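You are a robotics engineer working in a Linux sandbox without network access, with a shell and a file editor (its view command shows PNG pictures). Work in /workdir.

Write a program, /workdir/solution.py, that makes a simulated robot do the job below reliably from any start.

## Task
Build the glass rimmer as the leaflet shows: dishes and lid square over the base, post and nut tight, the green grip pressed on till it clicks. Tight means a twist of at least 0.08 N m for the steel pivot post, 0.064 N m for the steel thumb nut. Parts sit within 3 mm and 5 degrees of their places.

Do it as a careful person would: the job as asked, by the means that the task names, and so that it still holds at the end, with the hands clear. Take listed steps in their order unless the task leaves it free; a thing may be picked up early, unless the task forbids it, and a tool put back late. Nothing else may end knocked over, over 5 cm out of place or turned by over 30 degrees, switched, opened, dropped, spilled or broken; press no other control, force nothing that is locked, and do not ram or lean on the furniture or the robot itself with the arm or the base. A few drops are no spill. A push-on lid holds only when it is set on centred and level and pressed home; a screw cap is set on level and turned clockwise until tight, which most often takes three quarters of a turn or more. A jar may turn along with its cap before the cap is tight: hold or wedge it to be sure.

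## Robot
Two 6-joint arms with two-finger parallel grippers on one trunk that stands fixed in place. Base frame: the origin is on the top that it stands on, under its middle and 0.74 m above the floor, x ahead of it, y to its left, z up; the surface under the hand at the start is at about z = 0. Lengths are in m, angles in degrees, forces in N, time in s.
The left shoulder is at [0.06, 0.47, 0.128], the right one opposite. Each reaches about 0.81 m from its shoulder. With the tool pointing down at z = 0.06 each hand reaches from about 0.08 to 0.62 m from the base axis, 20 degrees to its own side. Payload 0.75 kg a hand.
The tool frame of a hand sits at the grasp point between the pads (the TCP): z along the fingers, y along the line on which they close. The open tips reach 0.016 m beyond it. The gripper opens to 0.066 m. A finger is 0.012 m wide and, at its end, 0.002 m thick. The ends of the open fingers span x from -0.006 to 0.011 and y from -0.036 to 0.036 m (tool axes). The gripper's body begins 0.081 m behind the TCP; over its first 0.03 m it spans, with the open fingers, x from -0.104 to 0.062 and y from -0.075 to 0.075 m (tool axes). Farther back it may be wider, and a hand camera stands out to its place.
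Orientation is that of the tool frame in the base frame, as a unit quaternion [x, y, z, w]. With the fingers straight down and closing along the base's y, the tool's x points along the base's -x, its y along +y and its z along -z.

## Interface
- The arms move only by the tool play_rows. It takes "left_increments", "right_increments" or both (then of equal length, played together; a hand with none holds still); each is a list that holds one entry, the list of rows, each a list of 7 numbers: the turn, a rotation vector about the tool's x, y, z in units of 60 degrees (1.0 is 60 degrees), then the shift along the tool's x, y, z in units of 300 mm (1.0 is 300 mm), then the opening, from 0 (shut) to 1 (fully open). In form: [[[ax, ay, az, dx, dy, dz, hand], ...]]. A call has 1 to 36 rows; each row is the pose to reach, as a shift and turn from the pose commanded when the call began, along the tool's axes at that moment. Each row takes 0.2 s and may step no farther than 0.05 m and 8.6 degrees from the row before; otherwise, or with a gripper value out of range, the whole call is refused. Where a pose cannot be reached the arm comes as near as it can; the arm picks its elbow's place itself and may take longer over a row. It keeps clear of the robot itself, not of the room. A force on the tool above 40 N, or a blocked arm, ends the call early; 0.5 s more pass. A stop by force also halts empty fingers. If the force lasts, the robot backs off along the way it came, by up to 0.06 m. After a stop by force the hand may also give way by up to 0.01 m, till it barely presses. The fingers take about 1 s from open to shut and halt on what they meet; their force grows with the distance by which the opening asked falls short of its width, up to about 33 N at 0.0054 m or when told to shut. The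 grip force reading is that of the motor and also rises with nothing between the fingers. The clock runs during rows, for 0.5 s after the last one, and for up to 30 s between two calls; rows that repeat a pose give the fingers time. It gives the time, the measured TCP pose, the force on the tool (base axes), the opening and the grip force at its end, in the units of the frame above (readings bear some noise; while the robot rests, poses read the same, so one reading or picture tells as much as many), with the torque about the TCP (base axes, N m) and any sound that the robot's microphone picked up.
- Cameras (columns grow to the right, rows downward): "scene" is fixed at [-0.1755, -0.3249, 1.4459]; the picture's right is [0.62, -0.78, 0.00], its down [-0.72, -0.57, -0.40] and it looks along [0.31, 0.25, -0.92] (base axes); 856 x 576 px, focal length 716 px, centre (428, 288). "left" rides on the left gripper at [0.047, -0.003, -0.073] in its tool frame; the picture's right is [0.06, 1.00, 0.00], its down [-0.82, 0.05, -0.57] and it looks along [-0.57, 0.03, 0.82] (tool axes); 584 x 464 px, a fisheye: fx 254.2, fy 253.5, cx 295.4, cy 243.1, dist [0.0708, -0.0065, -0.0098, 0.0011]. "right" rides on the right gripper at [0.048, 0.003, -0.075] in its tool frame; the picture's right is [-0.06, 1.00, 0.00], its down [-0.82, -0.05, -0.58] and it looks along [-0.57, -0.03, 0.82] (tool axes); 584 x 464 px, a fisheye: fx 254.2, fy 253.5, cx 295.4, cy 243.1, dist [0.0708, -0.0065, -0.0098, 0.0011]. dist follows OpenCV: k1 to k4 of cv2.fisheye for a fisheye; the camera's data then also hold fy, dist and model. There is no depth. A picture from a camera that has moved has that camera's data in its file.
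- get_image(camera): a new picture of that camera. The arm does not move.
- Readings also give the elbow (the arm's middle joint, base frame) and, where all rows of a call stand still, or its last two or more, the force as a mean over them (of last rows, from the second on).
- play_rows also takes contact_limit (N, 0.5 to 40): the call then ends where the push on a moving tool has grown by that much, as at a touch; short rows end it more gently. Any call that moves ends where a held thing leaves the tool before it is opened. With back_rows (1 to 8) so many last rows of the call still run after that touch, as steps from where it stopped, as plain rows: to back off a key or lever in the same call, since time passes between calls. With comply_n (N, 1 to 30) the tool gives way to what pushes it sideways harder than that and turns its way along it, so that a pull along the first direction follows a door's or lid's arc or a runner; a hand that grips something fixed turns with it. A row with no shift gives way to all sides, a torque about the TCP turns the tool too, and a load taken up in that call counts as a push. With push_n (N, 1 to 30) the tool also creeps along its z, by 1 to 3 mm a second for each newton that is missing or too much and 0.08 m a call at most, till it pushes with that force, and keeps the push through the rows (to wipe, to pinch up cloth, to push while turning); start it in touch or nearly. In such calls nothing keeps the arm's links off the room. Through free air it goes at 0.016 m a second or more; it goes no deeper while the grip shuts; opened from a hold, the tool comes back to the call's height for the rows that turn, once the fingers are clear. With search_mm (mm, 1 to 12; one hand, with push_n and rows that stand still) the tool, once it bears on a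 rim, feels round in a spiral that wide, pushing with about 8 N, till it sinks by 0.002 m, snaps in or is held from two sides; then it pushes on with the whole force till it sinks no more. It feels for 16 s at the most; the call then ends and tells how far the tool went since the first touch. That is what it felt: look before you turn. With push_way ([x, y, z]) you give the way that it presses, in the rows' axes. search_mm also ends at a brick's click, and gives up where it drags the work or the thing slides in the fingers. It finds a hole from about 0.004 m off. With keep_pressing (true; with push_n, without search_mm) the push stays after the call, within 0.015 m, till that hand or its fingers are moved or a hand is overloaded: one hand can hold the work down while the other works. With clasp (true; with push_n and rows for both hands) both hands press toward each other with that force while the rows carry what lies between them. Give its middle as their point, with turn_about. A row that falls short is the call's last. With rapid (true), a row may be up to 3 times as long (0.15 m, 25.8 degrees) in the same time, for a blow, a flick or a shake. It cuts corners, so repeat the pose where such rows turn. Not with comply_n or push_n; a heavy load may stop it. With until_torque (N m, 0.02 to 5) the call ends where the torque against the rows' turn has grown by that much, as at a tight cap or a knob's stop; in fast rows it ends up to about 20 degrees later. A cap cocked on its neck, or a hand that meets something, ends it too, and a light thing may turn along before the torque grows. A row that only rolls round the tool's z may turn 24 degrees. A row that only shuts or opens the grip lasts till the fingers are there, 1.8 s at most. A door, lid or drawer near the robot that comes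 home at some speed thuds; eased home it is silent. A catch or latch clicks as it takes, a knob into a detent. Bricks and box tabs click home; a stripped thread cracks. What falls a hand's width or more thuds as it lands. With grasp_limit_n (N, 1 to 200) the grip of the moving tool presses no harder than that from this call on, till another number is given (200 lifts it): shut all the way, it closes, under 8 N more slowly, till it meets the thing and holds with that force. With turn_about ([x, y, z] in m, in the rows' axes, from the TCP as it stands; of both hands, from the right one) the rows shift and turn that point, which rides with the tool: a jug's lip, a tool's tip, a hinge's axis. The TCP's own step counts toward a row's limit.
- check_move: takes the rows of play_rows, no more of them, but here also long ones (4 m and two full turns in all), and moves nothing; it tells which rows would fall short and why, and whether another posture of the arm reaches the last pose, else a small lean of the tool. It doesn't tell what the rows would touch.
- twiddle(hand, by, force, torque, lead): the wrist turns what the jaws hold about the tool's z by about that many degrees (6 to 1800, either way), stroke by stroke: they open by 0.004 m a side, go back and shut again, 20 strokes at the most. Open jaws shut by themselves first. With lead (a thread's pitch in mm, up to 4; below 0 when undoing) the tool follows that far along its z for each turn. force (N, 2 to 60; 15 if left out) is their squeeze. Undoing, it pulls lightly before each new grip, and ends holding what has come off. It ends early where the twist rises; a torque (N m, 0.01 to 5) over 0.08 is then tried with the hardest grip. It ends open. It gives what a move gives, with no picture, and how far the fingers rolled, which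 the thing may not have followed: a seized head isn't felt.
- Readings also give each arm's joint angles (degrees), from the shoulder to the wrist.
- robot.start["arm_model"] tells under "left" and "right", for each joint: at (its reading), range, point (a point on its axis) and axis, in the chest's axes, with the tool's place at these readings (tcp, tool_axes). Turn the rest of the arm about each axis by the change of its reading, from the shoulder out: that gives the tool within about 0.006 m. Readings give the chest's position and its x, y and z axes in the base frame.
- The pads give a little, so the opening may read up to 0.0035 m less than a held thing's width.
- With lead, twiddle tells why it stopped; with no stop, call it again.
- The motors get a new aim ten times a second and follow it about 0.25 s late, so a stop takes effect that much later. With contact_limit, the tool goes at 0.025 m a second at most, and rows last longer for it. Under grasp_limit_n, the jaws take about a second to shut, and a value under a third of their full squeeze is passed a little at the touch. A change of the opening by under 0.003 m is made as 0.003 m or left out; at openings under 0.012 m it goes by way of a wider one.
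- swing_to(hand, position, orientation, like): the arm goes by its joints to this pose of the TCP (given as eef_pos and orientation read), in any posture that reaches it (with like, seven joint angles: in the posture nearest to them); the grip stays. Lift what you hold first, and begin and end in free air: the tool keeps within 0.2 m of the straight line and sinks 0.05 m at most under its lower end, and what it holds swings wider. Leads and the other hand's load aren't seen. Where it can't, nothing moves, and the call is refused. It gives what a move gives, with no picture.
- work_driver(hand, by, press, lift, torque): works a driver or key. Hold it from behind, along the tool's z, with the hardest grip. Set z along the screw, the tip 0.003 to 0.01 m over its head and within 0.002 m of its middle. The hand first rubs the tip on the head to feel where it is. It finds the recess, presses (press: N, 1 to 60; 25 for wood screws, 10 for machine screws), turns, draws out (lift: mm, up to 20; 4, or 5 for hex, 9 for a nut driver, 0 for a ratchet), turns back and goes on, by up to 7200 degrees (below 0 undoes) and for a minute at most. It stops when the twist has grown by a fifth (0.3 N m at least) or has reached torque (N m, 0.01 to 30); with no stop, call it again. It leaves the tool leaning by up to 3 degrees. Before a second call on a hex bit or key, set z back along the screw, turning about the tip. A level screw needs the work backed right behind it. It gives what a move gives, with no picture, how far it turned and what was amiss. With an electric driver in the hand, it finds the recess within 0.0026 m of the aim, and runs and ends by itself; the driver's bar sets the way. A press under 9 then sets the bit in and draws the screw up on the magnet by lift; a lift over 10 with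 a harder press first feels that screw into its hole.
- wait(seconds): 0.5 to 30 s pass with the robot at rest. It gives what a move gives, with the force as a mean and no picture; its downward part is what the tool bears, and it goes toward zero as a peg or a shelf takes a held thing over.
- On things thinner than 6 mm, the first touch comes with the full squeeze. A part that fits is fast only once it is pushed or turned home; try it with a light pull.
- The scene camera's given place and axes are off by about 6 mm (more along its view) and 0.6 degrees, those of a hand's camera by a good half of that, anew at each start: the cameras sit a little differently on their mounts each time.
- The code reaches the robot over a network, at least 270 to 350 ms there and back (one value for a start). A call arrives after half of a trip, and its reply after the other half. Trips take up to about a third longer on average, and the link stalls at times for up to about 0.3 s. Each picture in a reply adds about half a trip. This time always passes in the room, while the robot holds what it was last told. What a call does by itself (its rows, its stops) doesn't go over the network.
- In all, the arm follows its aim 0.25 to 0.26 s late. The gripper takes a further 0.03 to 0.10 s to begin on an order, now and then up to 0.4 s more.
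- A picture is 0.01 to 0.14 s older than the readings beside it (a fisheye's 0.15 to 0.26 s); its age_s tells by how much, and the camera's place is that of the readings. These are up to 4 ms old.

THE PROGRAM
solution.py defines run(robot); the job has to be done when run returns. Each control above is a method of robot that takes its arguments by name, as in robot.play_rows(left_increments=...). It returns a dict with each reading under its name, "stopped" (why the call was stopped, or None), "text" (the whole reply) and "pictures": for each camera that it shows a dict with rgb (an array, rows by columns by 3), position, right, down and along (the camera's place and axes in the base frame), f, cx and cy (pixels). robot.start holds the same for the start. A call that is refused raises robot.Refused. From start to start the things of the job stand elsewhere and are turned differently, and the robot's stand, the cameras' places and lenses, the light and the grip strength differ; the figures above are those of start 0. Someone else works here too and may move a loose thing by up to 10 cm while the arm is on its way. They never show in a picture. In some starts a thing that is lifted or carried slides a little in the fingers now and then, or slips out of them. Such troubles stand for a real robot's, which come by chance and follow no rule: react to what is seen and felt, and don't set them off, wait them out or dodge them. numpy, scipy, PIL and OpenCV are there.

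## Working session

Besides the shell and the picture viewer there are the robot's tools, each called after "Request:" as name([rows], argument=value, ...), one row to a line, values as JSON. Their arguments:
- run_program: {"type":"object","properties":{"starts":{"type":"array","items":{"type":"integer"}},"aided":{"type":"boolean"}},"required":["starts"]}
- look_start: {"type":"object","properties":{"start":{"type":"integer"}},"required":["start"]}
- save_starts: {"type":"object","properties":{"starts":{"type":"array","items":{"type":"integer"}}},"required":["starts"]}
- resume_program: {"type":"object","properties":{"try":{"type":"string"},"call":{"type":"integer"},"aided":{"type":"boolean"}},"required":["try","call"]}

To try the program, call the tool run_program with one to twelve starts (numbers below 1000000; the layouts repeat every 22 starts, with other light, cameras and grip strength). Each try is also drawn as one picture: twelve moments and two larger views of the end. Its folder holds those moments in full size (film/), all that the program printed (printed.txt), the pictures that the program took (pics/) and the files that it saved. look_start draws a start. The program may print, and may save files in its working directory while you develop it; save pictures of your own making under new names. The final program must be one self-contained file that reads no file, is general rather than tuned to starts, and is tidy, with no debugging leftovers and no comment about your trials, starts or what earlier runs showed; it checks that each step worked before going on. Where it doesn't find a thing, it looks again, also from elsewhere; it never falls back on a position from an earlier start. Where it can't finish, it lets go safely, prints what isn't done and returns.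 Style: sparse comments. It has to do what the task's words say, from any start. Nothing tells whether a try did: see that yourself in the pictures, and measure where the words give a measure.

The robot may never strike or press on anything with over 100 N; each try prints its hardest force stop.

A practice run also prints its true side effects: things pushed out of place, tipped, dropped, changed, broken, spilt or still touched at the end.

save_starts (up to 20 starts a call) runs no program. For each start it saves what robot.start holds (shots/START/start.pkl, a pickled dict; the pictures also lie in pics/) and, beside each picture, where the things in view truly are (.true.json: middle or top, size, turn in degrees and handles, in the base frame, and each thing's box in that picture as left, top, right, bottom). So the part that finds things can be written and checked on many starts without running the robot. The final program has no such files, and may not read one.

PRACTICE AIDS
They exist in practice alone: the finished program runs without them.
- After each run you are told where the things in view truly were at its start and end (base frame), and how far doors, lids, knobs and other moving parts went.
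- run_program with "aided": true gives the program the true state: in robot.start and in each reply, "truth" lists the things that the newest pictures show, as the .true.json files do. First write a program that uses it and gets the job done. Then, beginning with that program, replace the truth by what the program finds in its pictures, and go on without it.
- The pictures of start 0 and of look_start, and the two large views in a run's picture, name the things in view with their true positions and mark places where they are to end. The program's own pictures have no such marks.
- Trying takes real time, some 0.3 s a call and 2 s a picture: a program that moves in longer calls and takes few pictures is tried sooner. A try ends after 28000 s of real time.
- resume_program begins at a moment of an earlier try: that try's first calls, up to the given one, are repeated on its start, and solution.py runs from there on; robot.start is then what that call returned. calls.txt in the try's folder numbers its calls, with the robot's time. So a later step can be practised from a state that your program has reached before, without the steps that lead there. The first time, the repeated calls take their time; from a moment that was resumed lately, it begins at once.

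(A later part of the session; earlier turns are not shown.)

```bash
cd /workdir && cat src/f_find.py src/g_plan.py
```

```text
# ---------------------------------------------------------------- finding parts in a picture

GOOD, FAIR = 0.47, 0.42


def search(shot, shape, T, doubt, blockers=(), starts=2):
    """Tries the shape all over the range of doubt round T and refines the best guesses."""
    spread, axes = np.linalg.eigh(doubt[:3, :3])
    pixel = norm(T[:3, 3] - shot.pose[:3, 3]) / shot.focal[0]
    reach = np.clip(3 * np.sqrt(spread), 1e-5, 0.03)
    step = max(2.5 * pixel, (reach.prod() / 250) ** (1 / 3))
    moves = lattice(*[(r, step) if r > step / 2 else (0, 1) for r in reach]) @ axes.T
    support = sweep(shot, shape, T, np.pad(moves, ((0, 0), (0, 3))), float(np.clip(round(0.7 * step / pixel), 2, 5)), blockers)
    fits = []
    for _ in range(starts):
        i = support.argmax()
        if support[i] >= 0:
            fits.append(refine(shot, shape, shifted(T, moves[i]), doubt, T, blockers, 2, (2.5, 1.4, 0.8)))
            support[np.linalg.norm(moves - moves[i], axis=1) < max(1.5 * step, 6 * pixel)] = -1
    fit = max(fits, key=lambda f: f.worth)
    if shape.lug and doubt[5, 5] > (2 * DEG) ** 2:
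        spins = lattice((min(np.pi, 3 * doubt[5, 5] ** 0.5), 2 * DEG)) * fit.pose[:3, 2]
        best = spins[sweep(shot, shape.lug, fit.pose, np.c_[0 * spins, spins], 2, blockers).argmax()]
        fits = fit, refine(shot, shape, nudged(fit.pose, np.r_[0, 0, 0, best]), doubt, T, blockers, 2, (2.5, 1.4, 0.8))
        fit = max(fits, key=lambda f: f.worth)
    fit = refine(shot, shape, fit.pose, doubt, T, blockers, 1.2)
    return refine(shot, shape, fit.pose, doubt, T, blockers)


def likeliest(shot, shape, poses, blockers):
    def support(T):
        keep, rows, uv, normal = visible_edges(shot, shape, T, blockers)
        return keep.any() and edge_support(shot, uv[keep], normal[keep], 2) @ rows[keep, 6] / (rows[keep, 6].sum() + 10)
    return max(poses, key=support)


def has_colour(shot, part, T):
    uv = shot.project(apply(T, part.core))
    uv = uv[shot.sees(uv)]
    if len(uv) < 6:
        return False
    r, g, b = np.median(sample(shot.rgb, uv), axis=0) + 4.0
    usual = np.median(shot.rgb[::8, ::8].mean(2)[shot.hidden[::8, ::8] == 0]) + 4
    values = np.log(r / g), np.log(g / b), (r + g + b) / 3 / usual
    return all(low <= v <= high for v, (low, high) in zip(values, COLOURS[part.colour]))


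def unmistakable(shot, part, fit, blockers):
    """Whether the fit shows what tells the part from lookalikes: the nut's dark bore, a lug, a closed outline."""
    if part.kind == "nut":
        face = part.height * (apply(inv(fit.pose), shot.pose[:3, 3])[2] > 0.008)
        rings = shot.project(apply(fit.pose, [Shape().circle(0, r, face, 12).edges[:, :3] for r in (0.0015, 0.008)]))
        bore, around = sample(shot.rgb, rings).mean(2) + 8
        return shot.sees(rings).all() and np.median(bore) < 0.59 * np.percentile(around, 15)
    if part.eyed:
        return fit.score > GOOD and lug_support(shot, part.shape, fit.pose) > (0.37 if part.kind == "lid" else 0.3)
    return fit.score > GOOD and closure(shot, part.shape, fit.pose, blockers) > (0.17 if part.kind == "post" else 0.24 * part.small)


def round_spots(shot, z, radii, step, blur):
    """Pixels at the middles of round outlines of these radii, seen as from straight above level z."""
    eye = shot.pose[:3, 3]
    reach = 1.3 * (eye[2] - z) + radii[-1]
    x, y = (np.arange(max(low, c - reach), min(high, c + reach), step) for c, (low, high) in zip(eye, AREA))
    if min(len(x), len(y)) < 20:
        return []
    uv = shot.project(np.stack(np.broadcast_arrays(x[:, None], y[None], z), -1))
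    flat, seen = sample(shot.smooth(0.6), uv), cv2.erode(shot.sees(uv).astype(np.float32), np.ones((3, 3)))
    slope = cv2.Sobel(flat, -1, 0, 1, scale=0.25) + 1j * cv2.Sobel(flat, -1, 1, 0, scale=0.25)
    field = (slope ** 2).sum(2)
    field *= seen / (np.abs(field) + 80)
    n = int((radii[-1] + 2 * blur) / step)
    offset = np.arange(-n, n + 1)[:, None] + 1j * np.arange(-n, n + 1)
    gather = lambda image, kernel: cv2.filter2D(image.astype(np.float32), -1, kernel.astype(np.float32), borderType=0)
    best = np.zeros(seen.shape, np.float32)
    for radius in radii:
        ring = np.exp(-0.5 * ((np.abs(offset) * step - radius) / blur) ** 2)
        ring /= ring.sum()
        twice = ring * np.exp(2j * np.angle(offset))
        along = gather(field.real, twice.real) + gather(field.imag, twice.imag)
        best = np.maximum(best, along / np.maximum(gather(seen, ring), 0.75))
    peaks = (best > 0.1) & (best == ndimage.maximum_filter(best, int(1.2 * radii[0] / step)))
    return list(uv[peaks][np.argsort(-best[peaks])][:14])


def postures(part):
    """The ways in which a part may lie: flat, leaning on something, on its side or on its head."""
    leans = [] if not part.small else [(90, 24)] if part.kind == "post" else [(28, 8), (52, 10), (88, 12)]
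    leans += [(180, 1)] * (part.kind in ("nut", "grip"))
    return [np.eye(3)] + [rot(heading(2 * np.pi * k / n) * tilt * DEG) for tilt, n in leans for k in range(n)]


def recognise(shot, part, uv, ground, blockers=(), thorough=False):
    """Fits of the part with its middle at about that pixel, the best first."""
    def resting(R):
        lift = part.middle[2] * abs(R[2, 2]) + 0.9 * part.radius * norm(R[:2, 2])
        return frame(R, shot.on_level(uv, ground - 0.005 * norm(R[:2, 2]) + lift) - R @ part.middle)

    def best_shift(T):
        moves = np.pad(lattice((0.005, 0.0017), (0.005, 0.0017)), ((0, 0), (0, 4)))
        support = sweep(shot, part.shape, T, moves, 1.5, blockers)
        return support.max(), shifted(T, moves[support.argmax(), :3])

    def fitted(T, tilt):
        fit = search(shot, part.shape, T, doubts(0.003, 0.005, tilt, 2 if part.eyed else tilt), blockers, 1)
        fit.sure = unmistakable(shot, part, fit, blockers)
        fit.worth += 0.15 * fit.sure
        return fit

    flat, *others = map(resting, postures(part))
    if not has_colour(shot, part, flat):
        return []
    fits = [fitted(best_shift(flat)[1], 2.5 * DEG)]
    fits[0].worth += 0.04
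    if thorough or not fits[0].sure:
        fits += [fitted(T, 9 * DEG) for _, T in sorted(map(best_shift, others), key=lambda t: -t[0])[:5 if thorough or part.kind == "nut" else 2]]
    return sorted([f for f in fits if f.score > FAIR and f.seen > 0.55 and has_colour(shot, part, f.pose)], key=lambda f: -f.worth)


# ---------------------------------------------------------------- keeping clear

FINGER = np.array([(0.003, 0.002, 0.012, 0.004), (0.002, 0.005, 0.001, 0.007), (0, 0.01, -0.018, 0.013),
                   (-0.003, 0.016, -0.05, 0.021)])
BODY = np.array([(0.048, 0, -0.085, 0.022), (0, 0.058, -0.097, 0.02), (0, -0.058, -0.097, 0.02), (0, 0.025, -0.1, 0.025),
                 (0, -0.025, -0.1, 0.025), (-0.05, 0, -0.11, 0.028), (-0.097, 0, -0.115, 0.032), (0, 0, -0.15, 0.045),
                 (0, 0, -0.2, 0.045)])
ARM_FOOT = np.array([(0, 0, z, 0.068) for z in (0.03, 0.08, 0.13)]
                    + [(*(heading(a) * 0.095), 0.01) for a in np.arange(24) * 15 * DEG])


def placed(T, balls):
    return np.c_[apply(T, balls[:, :3]), balls[:, 3]]


def hand_balls(width):
    finger = FINGER + (0, width / 2, 0, 0)
    return np.vstack([BODY, finger, finger * (1, -1, 1, 1)])


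def apart(a, b):
    return float((cdist(a[:, :3], b[:, :3]) - a[:, 3:] - b[:, 3]).min())


def room(balls):
    """Distance to the side wall, the back wall, the leaflet's stand and the robot's own pole."""
    x, y, z, r = balls.T
    leaflet = np.maximum(0.88 * (0.51 + 0.55 * z - x), 0.15 - y)
    return float((np.min([AREA[1][1] - y, 0.67 - x, leaflet, np.hypot(x, y) - 0.045], axis=0) - r).min())


class Planner:
    """Chooses poses and ways that keep the hands and their loads clear of everything."""

    def __init__(self, arms, parts):
        self.arms, self.parts = arms, parts

    def obstacles(self, arm, ignore=(), margin=0.0):
        balls = [placed(upright(a.chain.points[0] * (1, 1, 0)), ARM_FOOT) for a in self.arms]
        balls += [placed(p.pose, p.balls) + (0, 0, 0, margin) for p in self.parts if not p.lost and p not in ignore]
        return np.vstack(balls)

    def clearance(self, arm, q, obstacles, width, load=None):
        T = arm.tool(q)
        hand = placed(T, hand_balls(width))
        floor = (hand[:len(BODY), 2] - BODY[:, 3]).min() - 0.012
        reach = heading(q[0] * arm.chain.axes[0][2]) * np.sin(q[1]) + EZ * np.cos(q[1])
        balls = np.vstack([hand, np.r_[arm.chain.points[1] + 0.3 * reach, 0.05]] + ([] if load is None else [placed(T, load)]))
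        return min(floor, room(balls), apart(balls, obstacles))

    def strain(self, arm, T, obstacles, width, load=None):
        """How awkward a pose is. Infinite if it is out of reach or touches something."""
        q = arm.solve(T)
        free = -1 if q is None else self.clearance(arm, q, obstacles, width, load)
        if free < 0 or q[2] < 22 * DEG or abs(q[5]) > 163 * DEG:
            return np.inf
        beyond = lambda value, limit, scale: max(0, (value - limit * DEG) / (scale * DEG)) ** 2
        joints = beyond(abs(q[5]), 130, 30) + beyond(q[2], 125, 20) + beyond(-q[2], -45, 20) + beyond(-q[4], -35, 15)
        lean = np.pi - tilt_of(T)
        return 3 * max(0, 1 - free / 0.02) ** 2 + (lean / (30 * DEG)) ** 2 + joints + 3 * norm(T[:3, 3] - arm.chain.points[0])

    def near(self, point):
        return [a for a in self.arms if norm((point - a.chain.points[0])[:2]) < 0.66]

    def hub(self, arm):
        return down((0.32, 0.3 * arm.sign, 0.21))

    def route(self, arm, goal):
        """Poses that lead up, across and down to the goal, no higher than need be."""
        held = arm.held
        load = placed(held.hold, held.balls) if held else None
        balls = np.vstack([hand_balls(arm.width)] + ([load] if held else []))
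        obstacles = self.obstacles(arm, [held], 0.015)

        def raised(T, level):
            for U in (T, down(T[:3, 3], hand_yaw(T))):
                U = shifted(U, EZ * max(0, level - (placed(U, balls) @ (0, 0, 1, -1)).min()))
                if arm.solve(U) is not None:
                    return U
            return T

        def least(poses):
            legs = [arm.line(b, 0.4, begin=arm.solve(a)) for a, b in zip(poses, poses[1:])]
            return min(self.clearance(arm, q, obstacles, arm.width, load) for leg in legs for q in leg)

        best, hub = (-np.inf, [goal]), self.hub(arm)[:3, 3]
        cramped = bool(min(norm((T[:3, 3] - arm.chain.points[0])[:2]) for T in (arm.tool(), goal)) < 0.22
                       and abs(wrap(hand_yaw(goal) - hand_yaw(arm.tool()))) > 40 * DEG)
        for level in (0.055, 0.095, 0.14)[2 * self.parts[1].lost:]:
            a, b = raised(arm.tool(), level), raised(goal, level)
            detour = [a] + [raised(down(hub, hand_yaw(T)), level) for T in (a, b)] + [b]
            for way in [detour] * cramped + [[a, b]] + [detour] * (level > 0.1):
                if all(arm.solve(T) is not None for T in way):
                    best = max(best, (least(way), way + [goal]), key=lambda option: option[0])
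                    if best[0] > -0.002:
                        return best[1]
        return best[1]

    def viewpoint(self, part, yaw=None, arms=None):
        """An arm and a pose from which its camera sees the part from close by."""
        point, options = apply(part.pose, part.middle), []
        height = max(point[2] + (0.06 if part.small else 0.085), (placed(part.pose, part.balls) @ (0, 0, 1, 1)).max() + 0.04)
        for arm in arms or self.near(point):
            obstacles = self.obstacles(arm, margin=0.01)
            wanted = hand_yaw(arm.tool()) if yaw is None else yaw
            for turn, lean, up in product(np.arange(-5, 7) * 30 * DEG, (0, -20 * DEG, 20 * DEG), (0, 0.05)):
                T = down(point, wanted + turn, lean) @ frame(None, (0.01, 0, point[2] - height - up))
                cost = self.strain(arm, T, obstacles, FULL) + (0.3 if yaw is None else 2) * turn ** 2 + 20 * up
                options.append((cost, arm, T))
        return cheapest(options, f"no view of the {part.name}", Arm.may_go)

    def side_view(self, base):
        """An arm and a pose from which its camera sees the whole stack, with the post behind it."""
        options = []
        for arm, turn, lean in product(self.arms, np.arange(-3, 4) * 10 * DEG, (10 * DEG, 18 * DEG)):
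            yaw = yaw_of(base.pose) + turn
            T = down(base.pose[:3, 3] - heading(yaw) * 0.115 + EZ * 0.06, yaw, lean)
            options.append((self.strain(arm, T, self.obstacles(arm), FULL) + 4 * turn ** 2, arm, T))
        return cheapest(options, "no view of the rimmer's side")

    def ways(self, part, pose, arms):
        options, beside = [], [p for p in self.parts if p.fitted and part.fitted]
        for arm in arms:
            obstacles = self.obstacles(arm, [part] + beside)
            for way in grasps(part, pose):
                cost = way.cost + self.strain(arm, way.tool(pose), obstacles, way.opening)
                if cost < np.inf:
                    options.append((cost + self.strain(arm, way.tool(pose, 0.05), obstacles, way.opening), arm, way))
        return options

    def grasp(self, part):
        """An arm and a way for it to take the part, if at all possible one in which it can be fitted."""
        allowed = lambda arm, way: arm.may_go(way.tool(part.pose)) and arm.may_go(way.tool(part.pose, 0.05))
        return cheapest(self.ways(part, part.pose, self.near(part.pose[:3, 3])), f"no way to take the {part.name}", allowed)

    def rest(self, arm):
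        """A tool pose that sets the held part on a free place: on its feet if the hand can do that, else on its side."""
        part, options = arm.held, []
        obstacles, load = self.obstacles(arm, [part], 0.012), placed(part.hold, part.balls)
        turns = [0] + [90, -90] * part.small + [10, -10, 20, -20] * (part.small and part.kind != "post")
        leans = [0] if abs(part.hold[1, 2]) > 0.7 else np.arctan2(-part.hold[0, 2], -part.hold[2, 2]) + np.array(turns) * DEG
        for yaw, lean in product(np.arange(12) * 30 * DEG, leans):
            T = down((0, 0, 0), yaw, lean)
            pose = T @ part.hold
            for x, y in product((0.44, 0.4, 0.48, 0.3, 0.2), (0.04, 0, 0.08, -0.05)) if T[2, 2] < -0.2 else ():
                U = shifted(T, (x - pose[0, 3], y * arm.sign - pose[1, 3], 0.0005 - lowest(part, pose)))
                on_board = np.abs(placed(U, load)[:, 1]).max() > 0.125
                cost = 30 * min(1, tilt_of(pose) ** 2) + 50 * on_board + 2 * (x < 0.4)
                cost += self.strain(arm, U, obstacles, 0.045, load)
                if cost < np.inf and arm.solve(shifted(U, EZ * 0.08)) is not None:
                    options.append((cost, U))
        afterwards = lambda U: min([o[0] for o in self.ways(part, U @ part.hold, [arm])] + [60])
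        best = sorted(options, key=lambda option: option[0])[:60]
        return cheapest([(cost + (afterwards(U) if part.eyed or cost > 30 else 0), U) for cost, U in best if cost < best[0][0] + 6],
                        f"no place to set the {part.name} down")[0]

    def drag(self, base, goal):
        """An arm and a way to take the base by its wall and slide it to the goal."""
        options = []
        for arm, way in product(self.arms, grasps(base, base.pose)):
            obstacles, ends = self.obstacles(arm, [base]), (base.pose @ way.local, goal @ way.local)
            cost = sum(self.strain(arm, T, obstacles, way.opening) for T in ends)
            if cost < np.inf:
                hold, begin = inv(way.local), arm.solve(ends[0])
                path = arm.line(ends[1], 1, hold[:3, 3], begin)
                free = min(self.clearance(arm, q, obstacles, 0.01, placed(hold, base.balls)) for q in path[::2])
                options.append((cost + abs(path[-1][5] - begin[5]) + 500 * max(0, 0.01 - free), arm, way))
        return cheapest(options, "no way to slide the base")

    def prop(self, arm, base):
        """A tool pose with the shut fingers on the base's floor, leaning away from the post."""
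        obstacles, options = self.obstacles(arm, [base]), []
        for turn, lean in product(np.arange(5) * 15, (35, 30)):
            T = down(apply(base.pose, (-0.007, 0, 0.007)), yaw_of(base.pose) + np.pi + turn * DEG * arm.sign, -lean * DEG)
            T = T @ frame(None, -TIP)
            options.append((self.strain(arm, T, obstacles, 0) + abs(turn - 45) / 15 + (35 - lean) / 2, T))
        return cheapest(options, "no way to hold the base")[0]


def lowest(part, pose):
    return apply(pose, part.shape.edges[:, :3])[:, 2].min()


def cheapest(options, complaint, allowed=lambda *choice: True):
    for cost, *choice in sorted(options, key=lambda option: option[0])[:60]:
        if cost < np.inf and allowed(*choice):
            return choice
    raise Trouble(complaint)


class Grasp:
    """The fingers close over a point of the part, which lies so deep between them and is that thick."""

    def __init__(self, part, point, yaw, bite, thickness, lean=0.0, direct=True, roll=0.0):
        self.part = part
        self.local = down(point, yaw, lean) @ frame(rot(EX * roll)) @ frame(None, (-0.002, 0, bite - TIP[2]))
        self.point, self.thickness, self.opening = point, thickness, thickness + 0.018
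        self.direct, self.cost = direct, (lean / (20 * DEG)) ** 2 if direct else 30 + 10 * abs(lean) + 20 * abs(roll)

    def tool(self, pose, back=0.0):
        """The tool's pose for that pose of the part. The fingertips stay above what it lies on, or leans on."""
        T = pose @ self.local
        leaning = self.part.small and 15 * DEG < tilt_of(pose) < 70 * DEG
        short = lowest(self.part, pose) + (0.0105 if leaning else 0.001) - apply(T, BLADE[:2])[:, 2].min()
        return T @ frame(None, (0, 0, -back - max(0, short) / max(0.5, -T[2, 2])))


def grasps(part, pose):
    up = pose[2, :3]
    round_about = np.arctan2(up[1], up[0]) * part.small + np.arange(24) * 15 * DEG
    walls = lambda r, z, bite, thickness, direct: [
        Grasp(part, heading(a) * r + EZ * z, a + side, bite, thickness, 0, direct)
        for a in round_about[2:-1] for side in (np.pi / 2, -np.pi / 2)]
    if part.kind == "sponge":
        return walls(0.039, 0.014, 0.0045, 0.026, True)
    if part.eyed:
        ring = [Grasp(part, PIVOT + EZ * 0.005, np.pi, 0.0035, 2 * EYE)] * (part.kind != "base")
        if part.kind == "lid":
            return ring + [Grasp(part, EZ * 0.012, a, 0.006, 0.0216, 0, False) for a in round_about]
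        return ring + walls(0.0586, part.height - 0.005, 0.008, 0.004, False)
    z, bite, thickness = WAISTS[part.kind]
    ways = [Grasp(part, EZ * z, a, bite + 0.003 * abs(np.sin(lean)), thickness, lean, abs(lean) < 21 * DEG)
            for a in round_about for lean in np.arange(-18, 18) * 10 * DEG]
    if part.kind != "post":
        ways += [Grasp(part, part.middle, a, 0.004, part.height, 0, False, roll) for a in round_about for roll in (90 * DEG, -90 * DEG)]
    upward = lambda way: up @ way.local[:3, :3]
    return [w for w in ways if abs(upward(w)[1]) < 0.15 and upward(w)[2] < -np.cos((25 if up[2] > 0.98 else 52) * DEG)]


WAISTS = {"spacer": (0.006, 0.003, 0.026), "nut": (0.0105, 0.004, 0.03), "grip": (0.013, 0.006, 0.028),
          "post": (0.078, 0.009, 0.014)}
```

```bash
cd /workdir && cat src/h_hands.py
```

```text
# ---------------------------------------------------------------- looking, taking and setting down

# Hand places (y mirrored for the right arm) and headings from which the cameras cover the table.
STATIONS = [((0.27, 0.06, 0.18), 0), ((0.17, 0.19, 0.17), 15), ((0.36, 0.28, 0.18), -100), ((0.38, 0.3, 0.18), 20),
            ((0.35, 0.35, 0.18), 140), ((0.26, 0.2, 0.18), 160), ((0.42, 0.08, 0.18), -20), ((0.24, 0.08, 0.18), -120)]
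NUDGE = doubts(0.008, 0, 0, 9 * DEG)


def joined(parts):
    whole = Shape()
    whole.lug = parts[0].shape.lug
    for part in parts:
        whole.join(part.shape, inv(parts[0].pose) @ part.pose)
    return whole


class Hands:
    """What both arms can do with a loose part."""

    def __init__(self, robot):
        self.robot = robot
        self.arms = [Arm(robot, side) for side in ("left", "right")]
        self.parts = rimmer_parts()
        self.base, self.post, self.lid = self.parts[0], self.parts[1], self.parts[9]
        self.map, self.plan = Map(self.arms, self.parts), Planner(self.arms, self.parts)
        self.propping, self.rounds = None, 0

    def go(self, arm, goal):
        for T in self.plan.route(arm, goal):
            d = gap(arm.tool(), T)
            if norm(d[:3]) > 0.004 or norm(d[3:]) > 2 * DEG:
                arm.move(T, 0.2 if norm(d[:2]) > 0.05 else 0.1)

    def park(self, arm):
        if norm(gap(arm.tool(), self.plan.hub(arm))[:3]) > 0.03:
            self.go(arm, self.plan.hub(arm))

    def travel(self, arm, goal):
        for other in self.arms:
            if other not in (arm, self.propping):
                self.park(other)
        self.go(arm, goal)

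    def blockers(self, part, ignore=()):
        close = lambda p: part.lost or norm((p.pose - part.pose)[:2, 3]) < 0.16
        return [(p.shape, p.pose) for p in self.parts if p is not part and p not in ignore and not p.lost and close(p)]

    def track(self, shot, part, alone=False):
        """Corrects the map by the part's outline, the base's with all that is on it. False if it isn't near its place."""
        members = [part] + [p for p in self.parts if p.fitted and part is self.base and not alone]
        whole, blockers, doubt = joined(members), self.blockers(part, members), self.map.doubt(shot.arm, part)
        fit = search(shot, whole, part.pose, doubt, blockers)
        if fit.score < GOOD or fit.worth < fit.score - 0.03:
            wider = search(shot, whole, part.pose, doubt + NUDGE, blockers)
            if wider.score > max(GOOD, fit.score + 0.04) and wider.seen > 0.25:
                self.map.loosen(part, NUDGE)
                fit = wider
        if fit.score < FAIR:
            return False
        if len(members) == 1:
            self.map.absorb(shot, part, fit)
        else:
            self.track_each(shot, members, inv(shot.pose) @ fit.pose @ inv(part.pose))
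        return True

    def track_each(self, shot, members, to_camera):
        for part, seen in [(p, to_camera @ p.pose) for p in members]:
            fit = search(shot, part.shape, shot.pose @ seen, self.map.own_doubt(part), self.blockers(part), 1)
            part.seen = fit.score > FAIR or has_colour(shot, part, fit.pose)
            if fit.score > FAIR and part.kind != "spacer":
                self.map.absorb(shot, part, fit)

    def refit(self, shot):
        """Finds how the held part lies in the fingers, in which it may have slid."""
        part, tool = shot.arm.held, shot.arm.tool()
        axes = lever(part.pose[:3, 3] - apply(tool, TIP)) @ np.kron(np.eye(2), tool[:3, :3])
        shows = np.repeat([1, 0.1 if part.shape.fillet else 1], 3)
        firm, slid = (search(shot, part.shape, part.pose, axes @ np.diag(np.square(shows * d)) @ axes.T, self.blockers(part))
                      for d in ((0.001, 0.0004, 0.001, 0.01, 0.02, 0.02), (0.004, 0.001, 0.004, 0.04, 0.15, 0.1)))
        fit = slid if slid.score > firm.score + 0.04 else firm
        if fit.score > FAIR:
            part.pose, part.hold = fit.pose, inv(tool) @ fit.pose
        elif fit.score < 0.25 or not has_colour(shot, part, part.pose):
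            self.lose(shot.arm)

    def look(self, arm, part=None, refit=True):
        """Takes a picture, and follows what is held and that part in it."""
        shot = self.map.shoot(arm)
        if arm.held and arm.width < 0.0005:
            self.lose(arm)
        if arm.held and refit and not arm.held.soft:
            self.refit(shot)
        if part and not self.track(shot, part):
            part.lost = part is self.base
            raise Trouble(f"the {part.name} isn't where it was")
        return shot

    def note(self, shot, part, fit):
        """Enters a newly recognised part in the map."""
        at, flat = fit.pose[:3, 3], tilt_of(fit.pose) < 11 * DEG
        if part is self.base:
            self.map.put(part, upright(at * (1, 1, 0), yaw_of(fit.pose)), doubts(0.03, 0.0002, 0.002, 0.3))
        elif part.small and flat:
            self.map.put(part, upright(at), doubts(0.03, 0.004, 0.5 * DEG, 0.5 * DEG))
        elif part.small and abs(fit.pose[2, 2]) < 0.3:
            axis = unit(fit.pose[:3, 2] * (1, 1, 0))
            pose = turned(fit.pose, swing(fit.pose[:3, 2], axis), apply(fit.pose, part.middle))
            self.map.put(part, pose, doubts(0.03, 0.004, 0.5 * DEG, 6 * DEG))
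        else:
            self.map.put(part, fit.pose, doubts(0.03, 0.004, (6 if part.small else 3) * DEG, 6 * DEG))
        self.map.absorb(shot, part, fit)
        for other in self.parts:
            if other.small and not (other.lost or other.fitted or part.small):
                other.lost = apart(placed(other.pose, other.balls), placed(part.pose, part.balls)) < -0.015

    def scan(self, shot):
        """Searches a picture for all parts whose places aren't known."""
        if self.base.lost and any(p.fitted for p in self.parts):
            return self.scan_rimmer(shot)
        for small, settings in ((False, (0.026, (0.052, 0.056, 0.06), 0.002, 0.002)), (True, (0.02, (0.012, 0.0145), 0.001, 0.0015))):
            for uv in round_spots(shot, *settings):
                wanted = {p.name: p for p in self.parts if p.small == small and p.lost}
                if wanted and not self.taken(shot, uv, small):
                    rivals = {self.base.name: self.base, self.lid.name: self.lid} if not small else {}
                    fits = [(fit.worth, fit, p) for p in {**rivals, **wanted}.values()
                            for fit in recognise(shot, p, uv, 0 if p is self.base else 0.008)[:1]]
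                    _, fit, part = max(fits, key=lambda f: f[0], default=(0, None, None))
                    if part and part.lost and fit.sure and room(placed(fit.pose, part.balls)) > -0.02:
                        self.note(shot, part, fit)

    def scan_rimmer(self, shot):
        members = [self.base] + [p for p in self.parts if p.fitted]
        whole, top = joined(members), max(p.seat + p.height for p in members if p.eyed)
        guesses = [upright(shot.on_level(uv, top) - EZ * top, yaw_of(self.base.pose))
                   for uv in round_spots(shot, top, (RIM,), 0.002, 0.002)[:4]]
        fits = [search(shot, whole, T, doubts(0.004, 0.002, DEG, 0.6), self.blockers(self.base, members)) for T in guesses]
        fit = max(fits, key=lambda f: f.worth, default=None)
        if fit and fit.score > GOOD and fit.seen > 0.4:
            self.map.put(self.base, upright(fit.pose[:3, 3] * (1, 1, 0), yaw_of(fit.pose)), doubts(0.01, 0.0002, 0.002, 0.1))
            self.base.lost = not self.track(shot, self.base)

    def taken(self, shot, uv, small):
        """Whether a known part explains that pixel. The lettering in a dish is searched only as a last resort."""
        known = [p for p in self.parts if not p.lost]
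        balls = [placed(p.pose, p.balls) for p in known if small]
        balls += [placed(p.pose, np.array([(0, 0, 0.01, 0.035)])) for p in known if not (p.small or small and self.rounds)]
        balls = np.vstack(balls + [np.zeros(4)])
        miss = np.linalg.norm(np.cross(balls[:, :3] - shot.pose[:3, 3], shot.rays(uv)), axis=1)
        return (miss < balls[:, 3] + 0.005 * small).any()

    def survey(self, arm, station):
        (x, y, z), yaw = station
        arm.open(FULL)
        yaw = np.clip(yaw + (0, 30, -30)[self.rounds % 3], -110, 160)
        self.travel(arm, down((x, y * arm.sign, z - 0.02 * (self.rounds % 2)), yaw * DEG * arm.sign))
        shot = self.map.shoot(arm)
        for part in self.parts:
            if not (part.lost or part.small or part.fitted) and norm((part.pose - shot.pose)[:2, 3]) < 0.2:
                self.track(shot, part)
        self.scan(shot)

    def find(self, part):
        """Looks from one station after another, beginning near where the part was last seen."""
        last = HOME if part.pose is None else part.pose
        distance = lambda arm, station: norm(np.multiply(station[0][:2], (1, arm.sign)) - last[:2, 3])
        for arm, station in sorted(product([a for a in self.arms if not a.held], STATIONS), key=lambda option: distance(*option)):
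            if not part.lost:
                return
            self.survey(arm, station)
        if part.lost:
            self.rounds += 1
            raise Trouble(f"the {part.name} is nowhere to be seen")

    def look_afresh(self):
        """Forgets the loose parts, in case one has been mistaken, and looks over the whole table."""
        for part in self.parts:
            part.lost |= not (part.done or part.fitted)
        for arm, station in product(self.arms[::-1], STATIONS[:6]):
            self.survey(arm, station)

    def inspect(self, part):
        """Makes sure from close by where and how the part lies, and searches for it if it is gone."""
        for _ in range(4):
            self.find(part)
            (arm, T), shots, fits = self.plan.viewpoint(part), [], []
            for turn in (0, np.pi, np.pi / 2):
                shot, more = self.close_up(*self.plan.viewpoint(part, hand_yaw(T) + turn, [arm]) if turn else (arm, T), part)
                shots.append(shot)
                fits += more
                if more and more[0].sure and (not part.small or tilt_of(more[0].pose) < 11 * DEG):
                    return self.note(shot, part, more[0])
                if turn and (not fits or any(f.sure for f in fits)):
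                    break
            again = lambda picture, fit: search(picture, part.shape, fit.pose, doubts(0.002, 0.002, 4 * DEG, 4 * DEG), self.blockers(part), 1)
            views = [[again(picture, fit) for picture in shots] for fit in fits if fit.sure]
            merit = lambda view: np.mean([fit.score for fit in view])
            if views and merit(max(views, key=merit)) > FAIR:
                return self.note(shot, part, max(views, key=merit)[-1])
            part.lost = True
            self.scan(shot)
        raise Trouble(f"the {part.name} can't be made out")

    def close_up(self, arm, T, part):
        arm.open(FULL)
        self.travel(arm, T)
        shot = self.map.shoot(arm)
        uv, ground = shot.project(apply(part.pose, part.middle)), lowest(part, part.pose)
        radii, step = ((0.012, 0.0145), 0.001) if part.small else ((part.radius,), 0.002)
        level = apply(part.pose, part.middle)[2]
        off = lambda spot: norm(shot.on_level(spot, level) - shot.on_level(uv, level))
        for spot in [s for s in round_spots(shot, level, radii, step, 0.002) if off(s) < 0.02][:1] + [uv]:
            fits = recognise(shot, part, spot, ground, self.blockers(part), True)
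            if fits and fits[0].sure:
                break
        return shot, fits

    def align(self, arm, aim, mark, within=0.001, point=(0, 0, 0)):
        """Takes the tool to a pose that depends on what the camera sees, till it is there."""
        for _ in range(4):
            if norm(gap(arm.tool(), aim())[:3]) > 0.005:
                arm.move(aim(), 0.05)
            arm.settle(aim(), within, point=point)
            self.look(arm, mark)
            miss = apply(aim(), point) - apply(arm.tool(), point)
            if norm(miss[:2]) < 1.4 * within and abs(miss[2]) < 0.002:
                return

    def take(self, arm, part, way, mark=None):
        mark = mark or part
        arm.open(max(way.opening, 0.04))
        self.travel(arm, way.tool(part.pose, 0.05))
        self.look(arm, mark)
        arm.open(way.opening)
        arm.move(way.tool(part.pose, 0.02), 0.06)
        self.look(arm, mark)
        self.align(arm, lambda: way.tool(part.pose), mark)
        arm.shut(6 if part.soft else 200)
        if not way.thickness - (0.012 if part.soft else 0.005) < arm.width < way.thickness + 0.002:
            raise Trouble(f"the fingers missed the {part.name}")
        part.fitted = False
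        arm.held, part.hold = part, inv(arm.tool()) @ part.pose
        part.hold[1, 3] -= apply(part.hold, way.point)[1]

    def pick(self, part):
        """Lifts the part. If it can't be taken the way it is to be fitted, it is first set down elsewhere."""
        for _ in range(4):
            arm, way = self.plan.grasp(part)
            self.take(arm, part, way)
            self.look(arm)
            arm.rise(0.03, 0.04)
            self.look(arm)
            if way.direct:
                return arm
            self.set_down(arm)
            self.inspect(part)
        raise Trouble(f"the {part.name} won't lie so that it can be taken")

    def set_down(self, arm):
        T = self.plan.rest(arm)
        self.travel(arm, shifted(T, EZ * 0.025))
        self.look(arm)
        T = shifted(arm.tool(), -EZ * lowest(arm.held, arm.held.pose))
        arm.push(T, 0.03)
        arm.push(shifted(T, EZ * (T[2, 3] - arm.tool()[2, 3])))
        self.let_go(arm, 0.018)
        self.withdraw(arm)

    def let_go(self, arm, slack):
        part, arm.held = arm.held, None
        self.map.put(part, arm.tool() @ part.hold, doubts(0.002, 0.002, 0.02, 0.04))
        arm.open(arm.width + slack)

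    def withdraw(self, arm, by=0.04):
        arm.move(arm.tool() @ frame(None, (0, 0, -by)), 0.06)

    def lose(self, arm):
        part, arm.held = arm.held, None
        part.pose, part.lost = arm.tool() @ part.hold, True
        raise Trouble(f"the {part.name} is no longer in the fingers")
```

```bash
cd /workdir && cat src/i_job.py src/z_run.py
```

```text
# ---------------------------------------------------------------- the job

HOME = upright((0.282, 0, 0), np.pi)
STUD_TOP, SHOULDER, POST_TOP, PEG_TOP = 0.018, 0.1, 0.1145, 0.118
SHOVE = doubts(0.0012, 0, 0, 0.6 * DEG)


def swivel(part, angle):
    """The doubt of a dish or the lid that may have swung round the post by so much."""
    turn = lever(-part.pose[:3, :3] @ PIVOT)[:, 5:] * angle * part.eyed
    return turn @ turn.T


class Job(Hands):

    def prepare(self):
        """Finds the parts, and each arm's errors from several views of the base."""
        for arm in self.arms:
            if not self.map.fit_mount(arm, self.robot.start["pictures"][arm.side]):
                self.park(arm)
                self.map.fit_mount(arm, arm.picture())
        for arm in self.arms[::-1]:
            self.survey(arm, STATIONS[0])
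            for yaw, z in ((50, 0.08), (-45, 0.15), (-125, 0.07)):
                self.find(self.base)
                yaw *= DEG * arm.sign
                T = down(self.base.pose[:3, 3] + EZ * z - heading(yaw) * 0.04, yaw)
                out = (T[:3, 3] - arm.chain.points[0]) * (1, 1, 0)
                self.travel(arm, shifted(T, -unit(out) * max(0, norm(out) - 0.56)))
                self.base.lost = not self.track(self.map.shoot(arm), self.base)
            for station in STATIONS[1:6]:
                self.survey(arm, station)

    def at_home(self, shift, turn):
        miss = gap(self.base.pose, HOME)
        return norm(miss[:2]) < shift and abs(miss[5]) < turn

    def centre_base(self):
        """Slides the base to where both arms reach the post well, with its lug towards the robot."""
        for _ in range(4):
            self.inspect(self.base)
            if self.at_home(0.015, 12 * DEG):
                return
            arm, way = self.plan.drag(self.base, HOME)
            self.take(arm, self.base, way)
            arm.move(shifted(HOME @ inv(self.base.hold), EZ * 0.001), 0.06, self.base.hold[:3, 3])
            self.let_go(arm, 0.02)
            arm.rise(0.04)
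        raise Trouble("the base won't slide to the middle")

    def place(self, part, z):
        """The part's pose on the rimmer, with its underside at that height."""
        base, yaw = self.base.pose, yaw_of(self.base.pose)
        if part.kind in ("sponge", "grip"):
            at = (self.lid.pose if part.kind == "grip" else base)[:3, 3]
        else:
            at = apply(self.post.pose, EZ * z) if self.post.fitted else apply(base, PIVOT)
        return upright(np.r_[at[:2], z] - heading(yaw) * ARM_LENGTH * part.eyed, yaw)

    def offset(self, part, z):
        """How far the part's hole is from its place at that height."""
        return apply(part.pose, PIVOT * part.eyed) - apply(self.place(part, z), PIVOT * part.eyed)

    def skew(self, part):
        return wrap(yaw_of(part.pose) - yaw_of(self.base.pose))

    def holding(self, arm, z, turn=0.0):
        """The tool pose that has the held part there, with the camera on the lug's side or so far round."""
        place = self.place(arm.held, z)
        T = place @ inv(arm.held.hold)
        return T if arm.held.eyed else turned(T, EZ * (yaw_of(place) + np.pi + turn - hand_yaw(T)), place[:3, 3])

    def height(self, arm):
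        return apply(arm.tool() @ arm.held.hold, PIVOT * arm.held.eyed)[2]

    def view_rimmer(self, arm, z):
        arm.open(FULL)
        self.travel(arm, down(np.r_[apply(self.base.pose, PIVOT)[:2], z], yaw_of(self.base.pose) + np.pi))
        self.map.loosen(self.base, SHOVE)
        return self.look(arm, self.base)

    def bring(self, arm, z, turn=0.0):
        """Carries the held part over its place and looks for the rimmer there."""
        self.map.loosen(self.base, SHOVE)
        self.travel(arm, self.holding(arm, z, turn))
        self.look(arm, self.base)

    def hover(self, arm, z, within, aside=np.zeros(3)):
        point = apply(arm.held.hold, PIVOT * arm.held.eyed)
        self.align(arm, lambda: shifted(self.holding(arm, z), -aside), self.base, within, point)

    def mate(self, arm, top, within=0.0007, clear=0.0027):
        """Lowers the held part's hole over what ends at that height. If it catches, lifts it and aims anew."""
        drift = np.zeros(3)
        for attempt in range(9):
            aside = drift + heading(attempt * 2.4) * 0.0006 * np.sqrt(max(0, attempt - 1))
            self.hover(arm, top + clear, within, aside)
            before = arm.tool() @ arm.held.hold
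            arm.push(shifted(self.holding(arm, top - 0.009), -aside))
            drift = np.clip(0.7 * gap(before, arm.tool() @ arm.held.hold)[:3] * (1, 1, 0), -0.0015, 0.0015)
            self.map.loosen(self.base, SHOVE)
            if self.height(arm) < top - 0.002:
                return
            arm.rise(top + clear - self.height(arm), 0.03)
        raise Trouble(f"the {arm.held.name} won't go on")

    def fix(self, part, z, slack=0.0005):
        """Checks that the part lies on the rimmer at about that height, and lets it ride with the base."""
        miss, place = self.offset(part, z), self.place(part, z)
        if norm(miss[:2]) > 0.008 or abs(miss[2]) > 0.005:
            raise Trouble(f"the {part.name} doesn't sit in its place")
        pose = turned(place, EZ * self.skew(part) * part.eyed, apply(place, PIVOT))
        self.map.put(part, pose, doubts(0.0003, slack, 0.2 * DEG, 0.2 * DEG) + swivel(part, 1.5 * DEG), fitted=True)

    def check(self, arm, part):
        self.map.loosen(self.base, SHOVE)
        self.look(arm, self.base)
        if not part.seen:
            raise Trouble(f"the {part.name} isn't to be seen in its place")

    def on_rimmer(self, part):
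        """Looks whether a part that was last known over its place has stayed there, and notes where."""
        if part.pose is None or norm(self.offset(part, 0)[:2]) > 0.03:
            return False
        part.lost, part.fitted = True, False
        shot = self.view_rimmer(self.arms[part.kind != "spacer"], 0.15)
        blockers = self.blockers(part)
        heights = {"post": (0.0075, 0.01, 0.013), "nut": (0.101, 0.1045, 0.108), "grip": (0.108, 0.113),
                   "spacer": (part.seat, SHOULDER)}.get(part.kind, (part.seat,))
        guesses = [(self.place(part, z), doubts(0.0015, 0.001, DEG, DEG)) for z in heights]
        if not part.small:
            spins = np.arange(-30, 30) * 6 * DEG if part.eyed else [0]
            poses = [turned(self.place(part, z), EZ * a, apply(self.base.pose, PIVOT))
                     for z in np.arange(part.seat, SHOULDER if part.eyed else 0.02, 0.008) for a in spins]
            guesses.append((likeliest(shot, part.shape, poses, blockers), doubts(0.005, 0.006, 5 * DEG, 4 * DEG)))
        fits = [search(shot, part.shape, T, doubt, blockers) for T, doubt in guesses]
        fits = [fit for fit in fits if fit.score > GOOD and has_colour(shot, part, fit.pose)]
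        if fits:
            fit = max(fits, key=lambda f: f.worth)
            self.map.put(part, fit.pose, doubts(0.001, 0.001, DEG, DEG), fitted=True)
        return bool(fits)

    def screw(self, arm, part, tips, thickness, squeeze):
        """Turns the part stroke by stroke with the fingertips at that height, till the fingers slip on it."""
        def around():
            T = down(self.place(part, tips)[:3, 3], hand_yaw(arm.tool()))
            return T @ frame(None, (-0.0005, 0, -TIP[2]))

        arm.open(thickness + 0.013)
        arm.move(around(), 0.04)
        idle = np.mean([arm.roll(6 * DEG) for _ in range(13)][1:])
        for stroke in range(13):
            arm.roll(-150 * DEG - arm.rolled())
            self.map.loosen(self.base, SHOVE)
            self.map.loosen(part, doubts(0, 0.001, 0, 0))
            self.align(arm, around, self.base)
            arm.shut(min(200, squeeze + 3 * max(0, stroke - 8)))
            if abs(arm.width - thickness + 0.001) > 0.003:
                raise Trouble(f"the fingers missed the {part.name}")
            tight = False
            while arm.rolled() < 100 * DEG and not tight:
                tight = arm.roll(min(45 * DEG, 112 * DEG - arm.rolled())) > idle + 0.06 and np.mean([arm.roll(6 * DEG) for _ in range(9)]) > idle + 0.09
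            arm.open(thickness + 0.013)
            if tight:
                self.check(arm, part)
                if part.pose[2, 3] < part.seat + 0.003:
                    return self.fix(part, part.seat)
        raise Trouble(f"the {part.name} doesn't get tight")

    def prop_base(self, arm):
        self.propping = arm
        self.go(arm, shifted(self.plan.prop(arm, self.base), EZ * 0.06))
        self.look(arm, self.base)
        arm.open(0)
        T = self.plan.prop(arm, self.base)
        arm.move(shifted(T, EZ * 0.012), 0.06)
        arm.push(shifted(T, -EZ * 0.008))
        self.map.loosen(self.base, 3 * SHOVE)

    def free_base(self):
        arm, self.propping = self.propping, None
        if arm:
            arm.rise(0.05)

    def fit_post(self, post, there):
        arm = self.plan.grasp(post)[0]
        self.view_rimmer(arm, 0.14 if there else 0.105)
        if not there:
            arm = self.pick(post)
        self.go(arm, shifted(self.plan.hub(arm), EZ * 0.02))
        self.prop_base(self.arms[arm is self.arms[0]])
        if there:
            self.view_rimmer(arm, 0.14)
        else:
            self.bring(arm, 0.05)
            self.mate(arm, STUD_TOP, 0.001, 0.006)
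            self.let_go(arm, 0.012)
        self.fix(post, min(post.pose[2, 3], STUD_TOP - 0.005), 0.002)
        self.check(arm, post)
        self.screw(arm, post, 0.078, 0.014, 200)
        arm.rise(0.06)
        self.park(arm)
        self.free_base()

    def fit_sponge(self, sponge, there):
        arm, sponge.fitted = self.arms[1], False
        if not there:
            arm = self.pick(sponge)
            obstacles = self.plan.obstacles(arm, [sponge, self.base], 0.01)
            turn, = cheapest([(self.plan.strain(arm, self.holding(arm, sponge.seat, a), obstacles, 0.035), a)
                              for a in np.arange(24) * 15 * DEG], "no way to lay the sponge in")
            self.bring(arm, 0.05, turn)
            self.align(arm, lambda: self.holding(arm, 0.031, turn), self.base)
            arm.move(self.holding(arm, sponge.seat + 0.003, turn), 0.03)
            self.let_go(arm, 0.029 - arm.width)
            arm.rise(0.04)
        self.centre_sponge(arm, sponge)

    def centre_sponge(self, arm, sponge):
        """Spreads the fingers in the sponge's hole till it lies in the middle of the base."""
        for _ in range(5):
            arm.open(FULL)
            self.travel(*self.plan.viewpoint(sponge, arms=[arm]))
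            self.map.loosen(sponge, doubts(0.003, 0.002, DEG, 0))
            self.map.loosen(self.base, SHOVE)
            self.track(self.look(arm, sponge), self.base)
            miss = self.offset(sponge, sponge.seat)
            if norm(miss[:2]) < 0.0018 and miss[2] < 0.005:
                return self.fix(sponge, sponge.seat + 0.002, 0.001)
            obstacles = self.plan.obstacles(arm, [sponge, self.base], 0.003)
            inside = lambda yaw: down(self.base.pose[:3, 3] + EZ * 0.016, yaw) @ frame(None, -TIP)
            across = np.arctan2(miss[1], miss[0]) + np.pi / 2
            yaw, = cheapest([(self.plan.strain(arm, inside(across + a + b), obstacles, 0.04) + 9 * b * b, across + a + b)
                             for a in (0, np.pi) for b in (0, 0.3, -0.3, 0.6, -0.6)], "no way to centre the sponge")
            arm.open(0.02)
            self.travel(arm, shifted(inside(yaw), EZ * 0.03))
            self.align(arm, lambda: inside(yaw), self.base)
            arm.open(0.041)
            arm.open(0.025)
            arm.rise(0.04)
        raise Trouble("the sponge won't lie in the middle")

    def take_again(self, part):
        arm, way = self.plan.grasp(part)
        self.take(arm, part, way, self.base)
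        return arm

    def fit_ring(self, part, there):
        """Threads a dish, a spacer or the lid on the post."""
        if there:
            arm = self.take_again(part)
            arm.move(self.holding(arm, self.height(arm) + 0.002), 0.03, apply(part.hold, PIVOT * part.eyed))
        else:
            arm = self.pick(part)
            self.bring(arm, 0.135)
            self.mate(arm, POST_TOP, 0.0015, 0.0035)
        if self.height(arm) > SHOULDER - 0.003:
            self.mate(arm, SHOULDER)
        if self.height(arm) > part.seat + 0.008:
            arm.push(self.holding(arm, part.seat + 0.005), 0.04)
        self.look(arm, self.base, refit=False)
        arm.push(self.holding(arm, part.seat - 0.001))
        self.let_go(arm, 0.014)
        self.fix(part, part.seat)
        self.square(arm, part)
        arm.rise(0.135 - arm.tool()[2, 3])

    def square(self, arm, part):
        """Swings a dish by its ring till it is over the base."""
        for _ in range(5):
            self.check(arm, part)
            if not part.eyed or abs(self.skew(part)) < 0.7 * DEG:
                return
            arm.shut()
            before, pivot = arm.tool(), apply(part.pose, PIVOT)
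            arm.settle(turned(before, -EZ * self.skew(part), pivot), 0.002, 0.003, 0.4 * DEG)
            part.pose = turned(part.pose, EZ * gap(before, arm.tool())[5], pivot)
            self.fix(part, part.seat)
            arm.open(0.043)

    def fit_nut(self, nut, there):
        arm = self.arms[0]
        if there:
            self.view_rimmer(arm, 0.15)
        else:
            arm = self.pick(nut)
            self.bring(arm, 0.14)
            self.mate(arm, POST_TOP)
            self.let_go(arm, 0.012)
        self.fix(nut, min(nut.pose[2, 3], POST_TOP - 0.0065), 0.002)
        self.check(arm, nut)
        self.screw(arm, nut, nut.seat + 0.008, 0.03, 12)
        arm.rise(0.04)

    def fit_grip(self, grip, there):
        """Sets the grip on its peg and presses it home with the shut fingertips."""
        arm = self.arms[1]
        if not there:
            arm = self.pick(grip)
            self.map.loosen(self.lid, swivel(self.lid, DEG))
            self.bring(arm, 0.14)
            arm.clicked = False
            self.mate(arm, PEG_TOP)
            self.let_go(arm, 0.016)
            arm.rise(0.035)
        self.fix(grip, grip.pose[2, 3], 0.002)
        above = lambda z: down(self.place(grip, grip.seat + grip.height + z)[:3, 3], yaw_of(self.base.pose) + np.pi) @ frame(None, -TIP)
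        self.travel(arm, above(0.03))
        self.check(arm, grip)
        if not arm.clicked:
            arm.open(0)
            arm.move(above(0.014), 0.05)
            arm.settle(above(0.014), 0.0015, 0.003)
            arm.push(above(-0.002))
            arm.press()
            arm.rise(0.04)
        if not arm.clicked:
            raise Trouble("the grip doesn't click")
        self.fix(grip, grip.seat, 0.001)

    def measure_skews(self):
        """Looks along the lug at the stack's two sides, to see how far each layer has swung."""
        arm, T = self.plan.side_view(self.base)
        arm.open(FULL)
        self.travel(arm, T)
        self.map.loosen(self.base, SHOVE)
        shot = self.look(arm)
        if not (self.track(shot, self.base, alone=True) or self.track(shot, self.base)):
            self.base.lost = True
            raise Trouble("the rimmer isn't where it was")
        layers, angles = [p for p in self.parts if p.eyed], np.arange(-75, 76) * 0.2 * DEG
        ray, support = unit((self.base.pose - shot.pose)[:3, 3] * (1, 1, 0)), []
        for part in layers:
            sides = part.shape if part is self.lid else Shape().tube(0, 0, RIM, 0.002, part.height - 0.002, 14)
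            T = self.place(part, part.seat)
            moves = np.array([gap(T, turned(T, EZ * a, apply(T, PIVOT))) for a in angles])
            support.append([sweep(shot, sides, shifted(T, ray * d), moves, 1) for d in np.arange(-6, 7) * 0.001])
        support = np.array(support)
        best = angles[support[:, support.max(2).sum(0).argmax()].argmax(1)]
        for part, angle in zip(layers[1:], best[1:] - best[0]):
            part.pose = turned(part.pose, EZ * (angle - self.skew(part)), apply(part.pose, PIVOT))
            self.fix(part, part.seat)
        self.parts[-1].pose = self.place(self.parts[-1], self.parts[-1].seat)
        return layers[1:]

    def nudge(self, part, short):
        """Pushes a layer back with the straight edge of the shut fingers. Returns how far short of square it stopped."""
        inward = yaw_of(self.base.pose) + np.sign(self.skew(part)) * np.pi / 2
        clear = 0.012 + ARM_LENGTH * max(abs(self.skew(p)) for p in self.parts if p.eyed)

        def beside(distance):
            at = self.base.pose[:3, 3] - heading(inward) * (RIM + distance) + EZ * (part.seat + min(0.008, part.height - 0.009))
            return down(at, inward, 20 * DEG) @ frame(None, -np.array(BLADE[0]))

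        arm, = cheapest([(self.plan.strain(a, beside(clear + 0.01), self.plan.obstacles(a), 0), a) for a in self.arms],
                        f"no way to nudge the {part.name}")
        left = lambda: heading(inward) @ (apply(beside(0), BLADE[0]) - apply(arm.tool(), BLADE[0]))
        arm.open(FULL)
        self.travel(arm, beside(clear + 0.02))
        self.look(arm, self.base)
        arm.open(0)
        arm.move(beside(clear), 0.04)
        arm.move(beside(short + 0.0015), 0.01)
        for _ in range(6):
            if left() > short + 0.0005:
                arm.creep(heading(inward) * 0.7 * (left() - short))
        reached = left()
        arm.move(beside(clear + 0.02), 0.05)
        self.map.loosen(self.base, SHOVE)
        return reached

    def square_up(self):
        """Nudges the layers square from the bottom up. What a nudge leaves over tells how far the next must go."""
        short = {1: 0.003, -1: 0.003}
        self.find(self.base)
        layers = self.measure_skews()
        for _ in range(14):
            part = next((p for p in layers if abs(self.skew(p)) > 1.1 * DEG), None)
            if not part:
                return
            side = np.sign(self.skew(part))
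            reached = self.nudge(part, short[side])
            self.measure_skews()
            short[side] = np.clip(reached - side * self.skew(part) * ARM_LENGTH, -0.004, 0.006)
        raise Trouble(f"the {part.name} won't lie square")

    def fit(self, part):
        if part is self.base:
            self.centre_base()
        else:
            self.find(self.base)
            if not self.at_home(0.05, 30 * DEG) and not self.post.fitted:
                self.centre_base()
            there = self.on_rimmer(part)
            if not there:
                self.inspect(part)
            steps = {"post": self.fit_post, "sponge": self.fit_sponge, "nut": self.fit_nut, "grip": self.fit_grip}
            steps.get(part.kind, self.fit_ring)(part, there)
        part.done = True

    def disengage(self, arm):
        """Lets go of a part that is caught in its place, and lifts any other clear of the rimmer."""
        part = arm.held
        top = {"base": np.inf, "post": STUD_TOP, "sponge": 0.02, "nut": POST_TOP, "grip": PEG_TOP}.get(part.kind, 0)
        part.pose = arm.tool() @ part.hold
        if part is self.base or norm(self.offset(part, 0)[:2]) < 0.015:
            if self.height(arm) < top - 0.002:
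                self.let_go(arm, 0.014)
            else:
                arm.rise(max(0.01, 0.135 - self.height(arm)), 0.04)

    def recover(self):
        """Gets both hands empty and clear after a step has gone wrong."""
        for arm in sorted(self.arms, key=lambda a: a is self.propping):
            if arm.held:
                self.disengage(arm)
            if arm is self.propping:
                self.free_base()
            if not arm.held:
                arm.open(max(arm.grip * FULL, min(FULL, arm.width + 0.014)))
            self.park(arm)
        for arm in self.arms:
            if arm.held:
                self.find(self.base)
                self.look(arm)
                self.set_down(arm)
                self.park(arm)

    def attempt(self, step, *arguments):
        for attempt in range(8):
            try:
                if attempt:
                    self.recover()
                if attempt in (3, 6):
                    self.look_afresh()
                return step(*arguments)
            except Exception as trouble:
                print(f"Trouble: {trouble}.")
        raise Trouble("a step failed again and again")

    def build(self):
        if self.base.pose is None:
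            self.attempt(self.prepare)
        for part in self.parts:
            if not part.done:
                self.attempt(self.fit, part)
        self.attempt(self.square_up)


def run(robot):
    job = Job(robot)
    try:
        job.build()
        print("The rimmer is built.")
    except Trouble:
        print("Not done:", ", ".join([p.name for p in job.parts if not p.done] + ["squaring the dishes and the lid"]))
    try:
        job.attempt(job.recover)
    except Trouble:
        print("The hands couldn't be drawn clear.")
```

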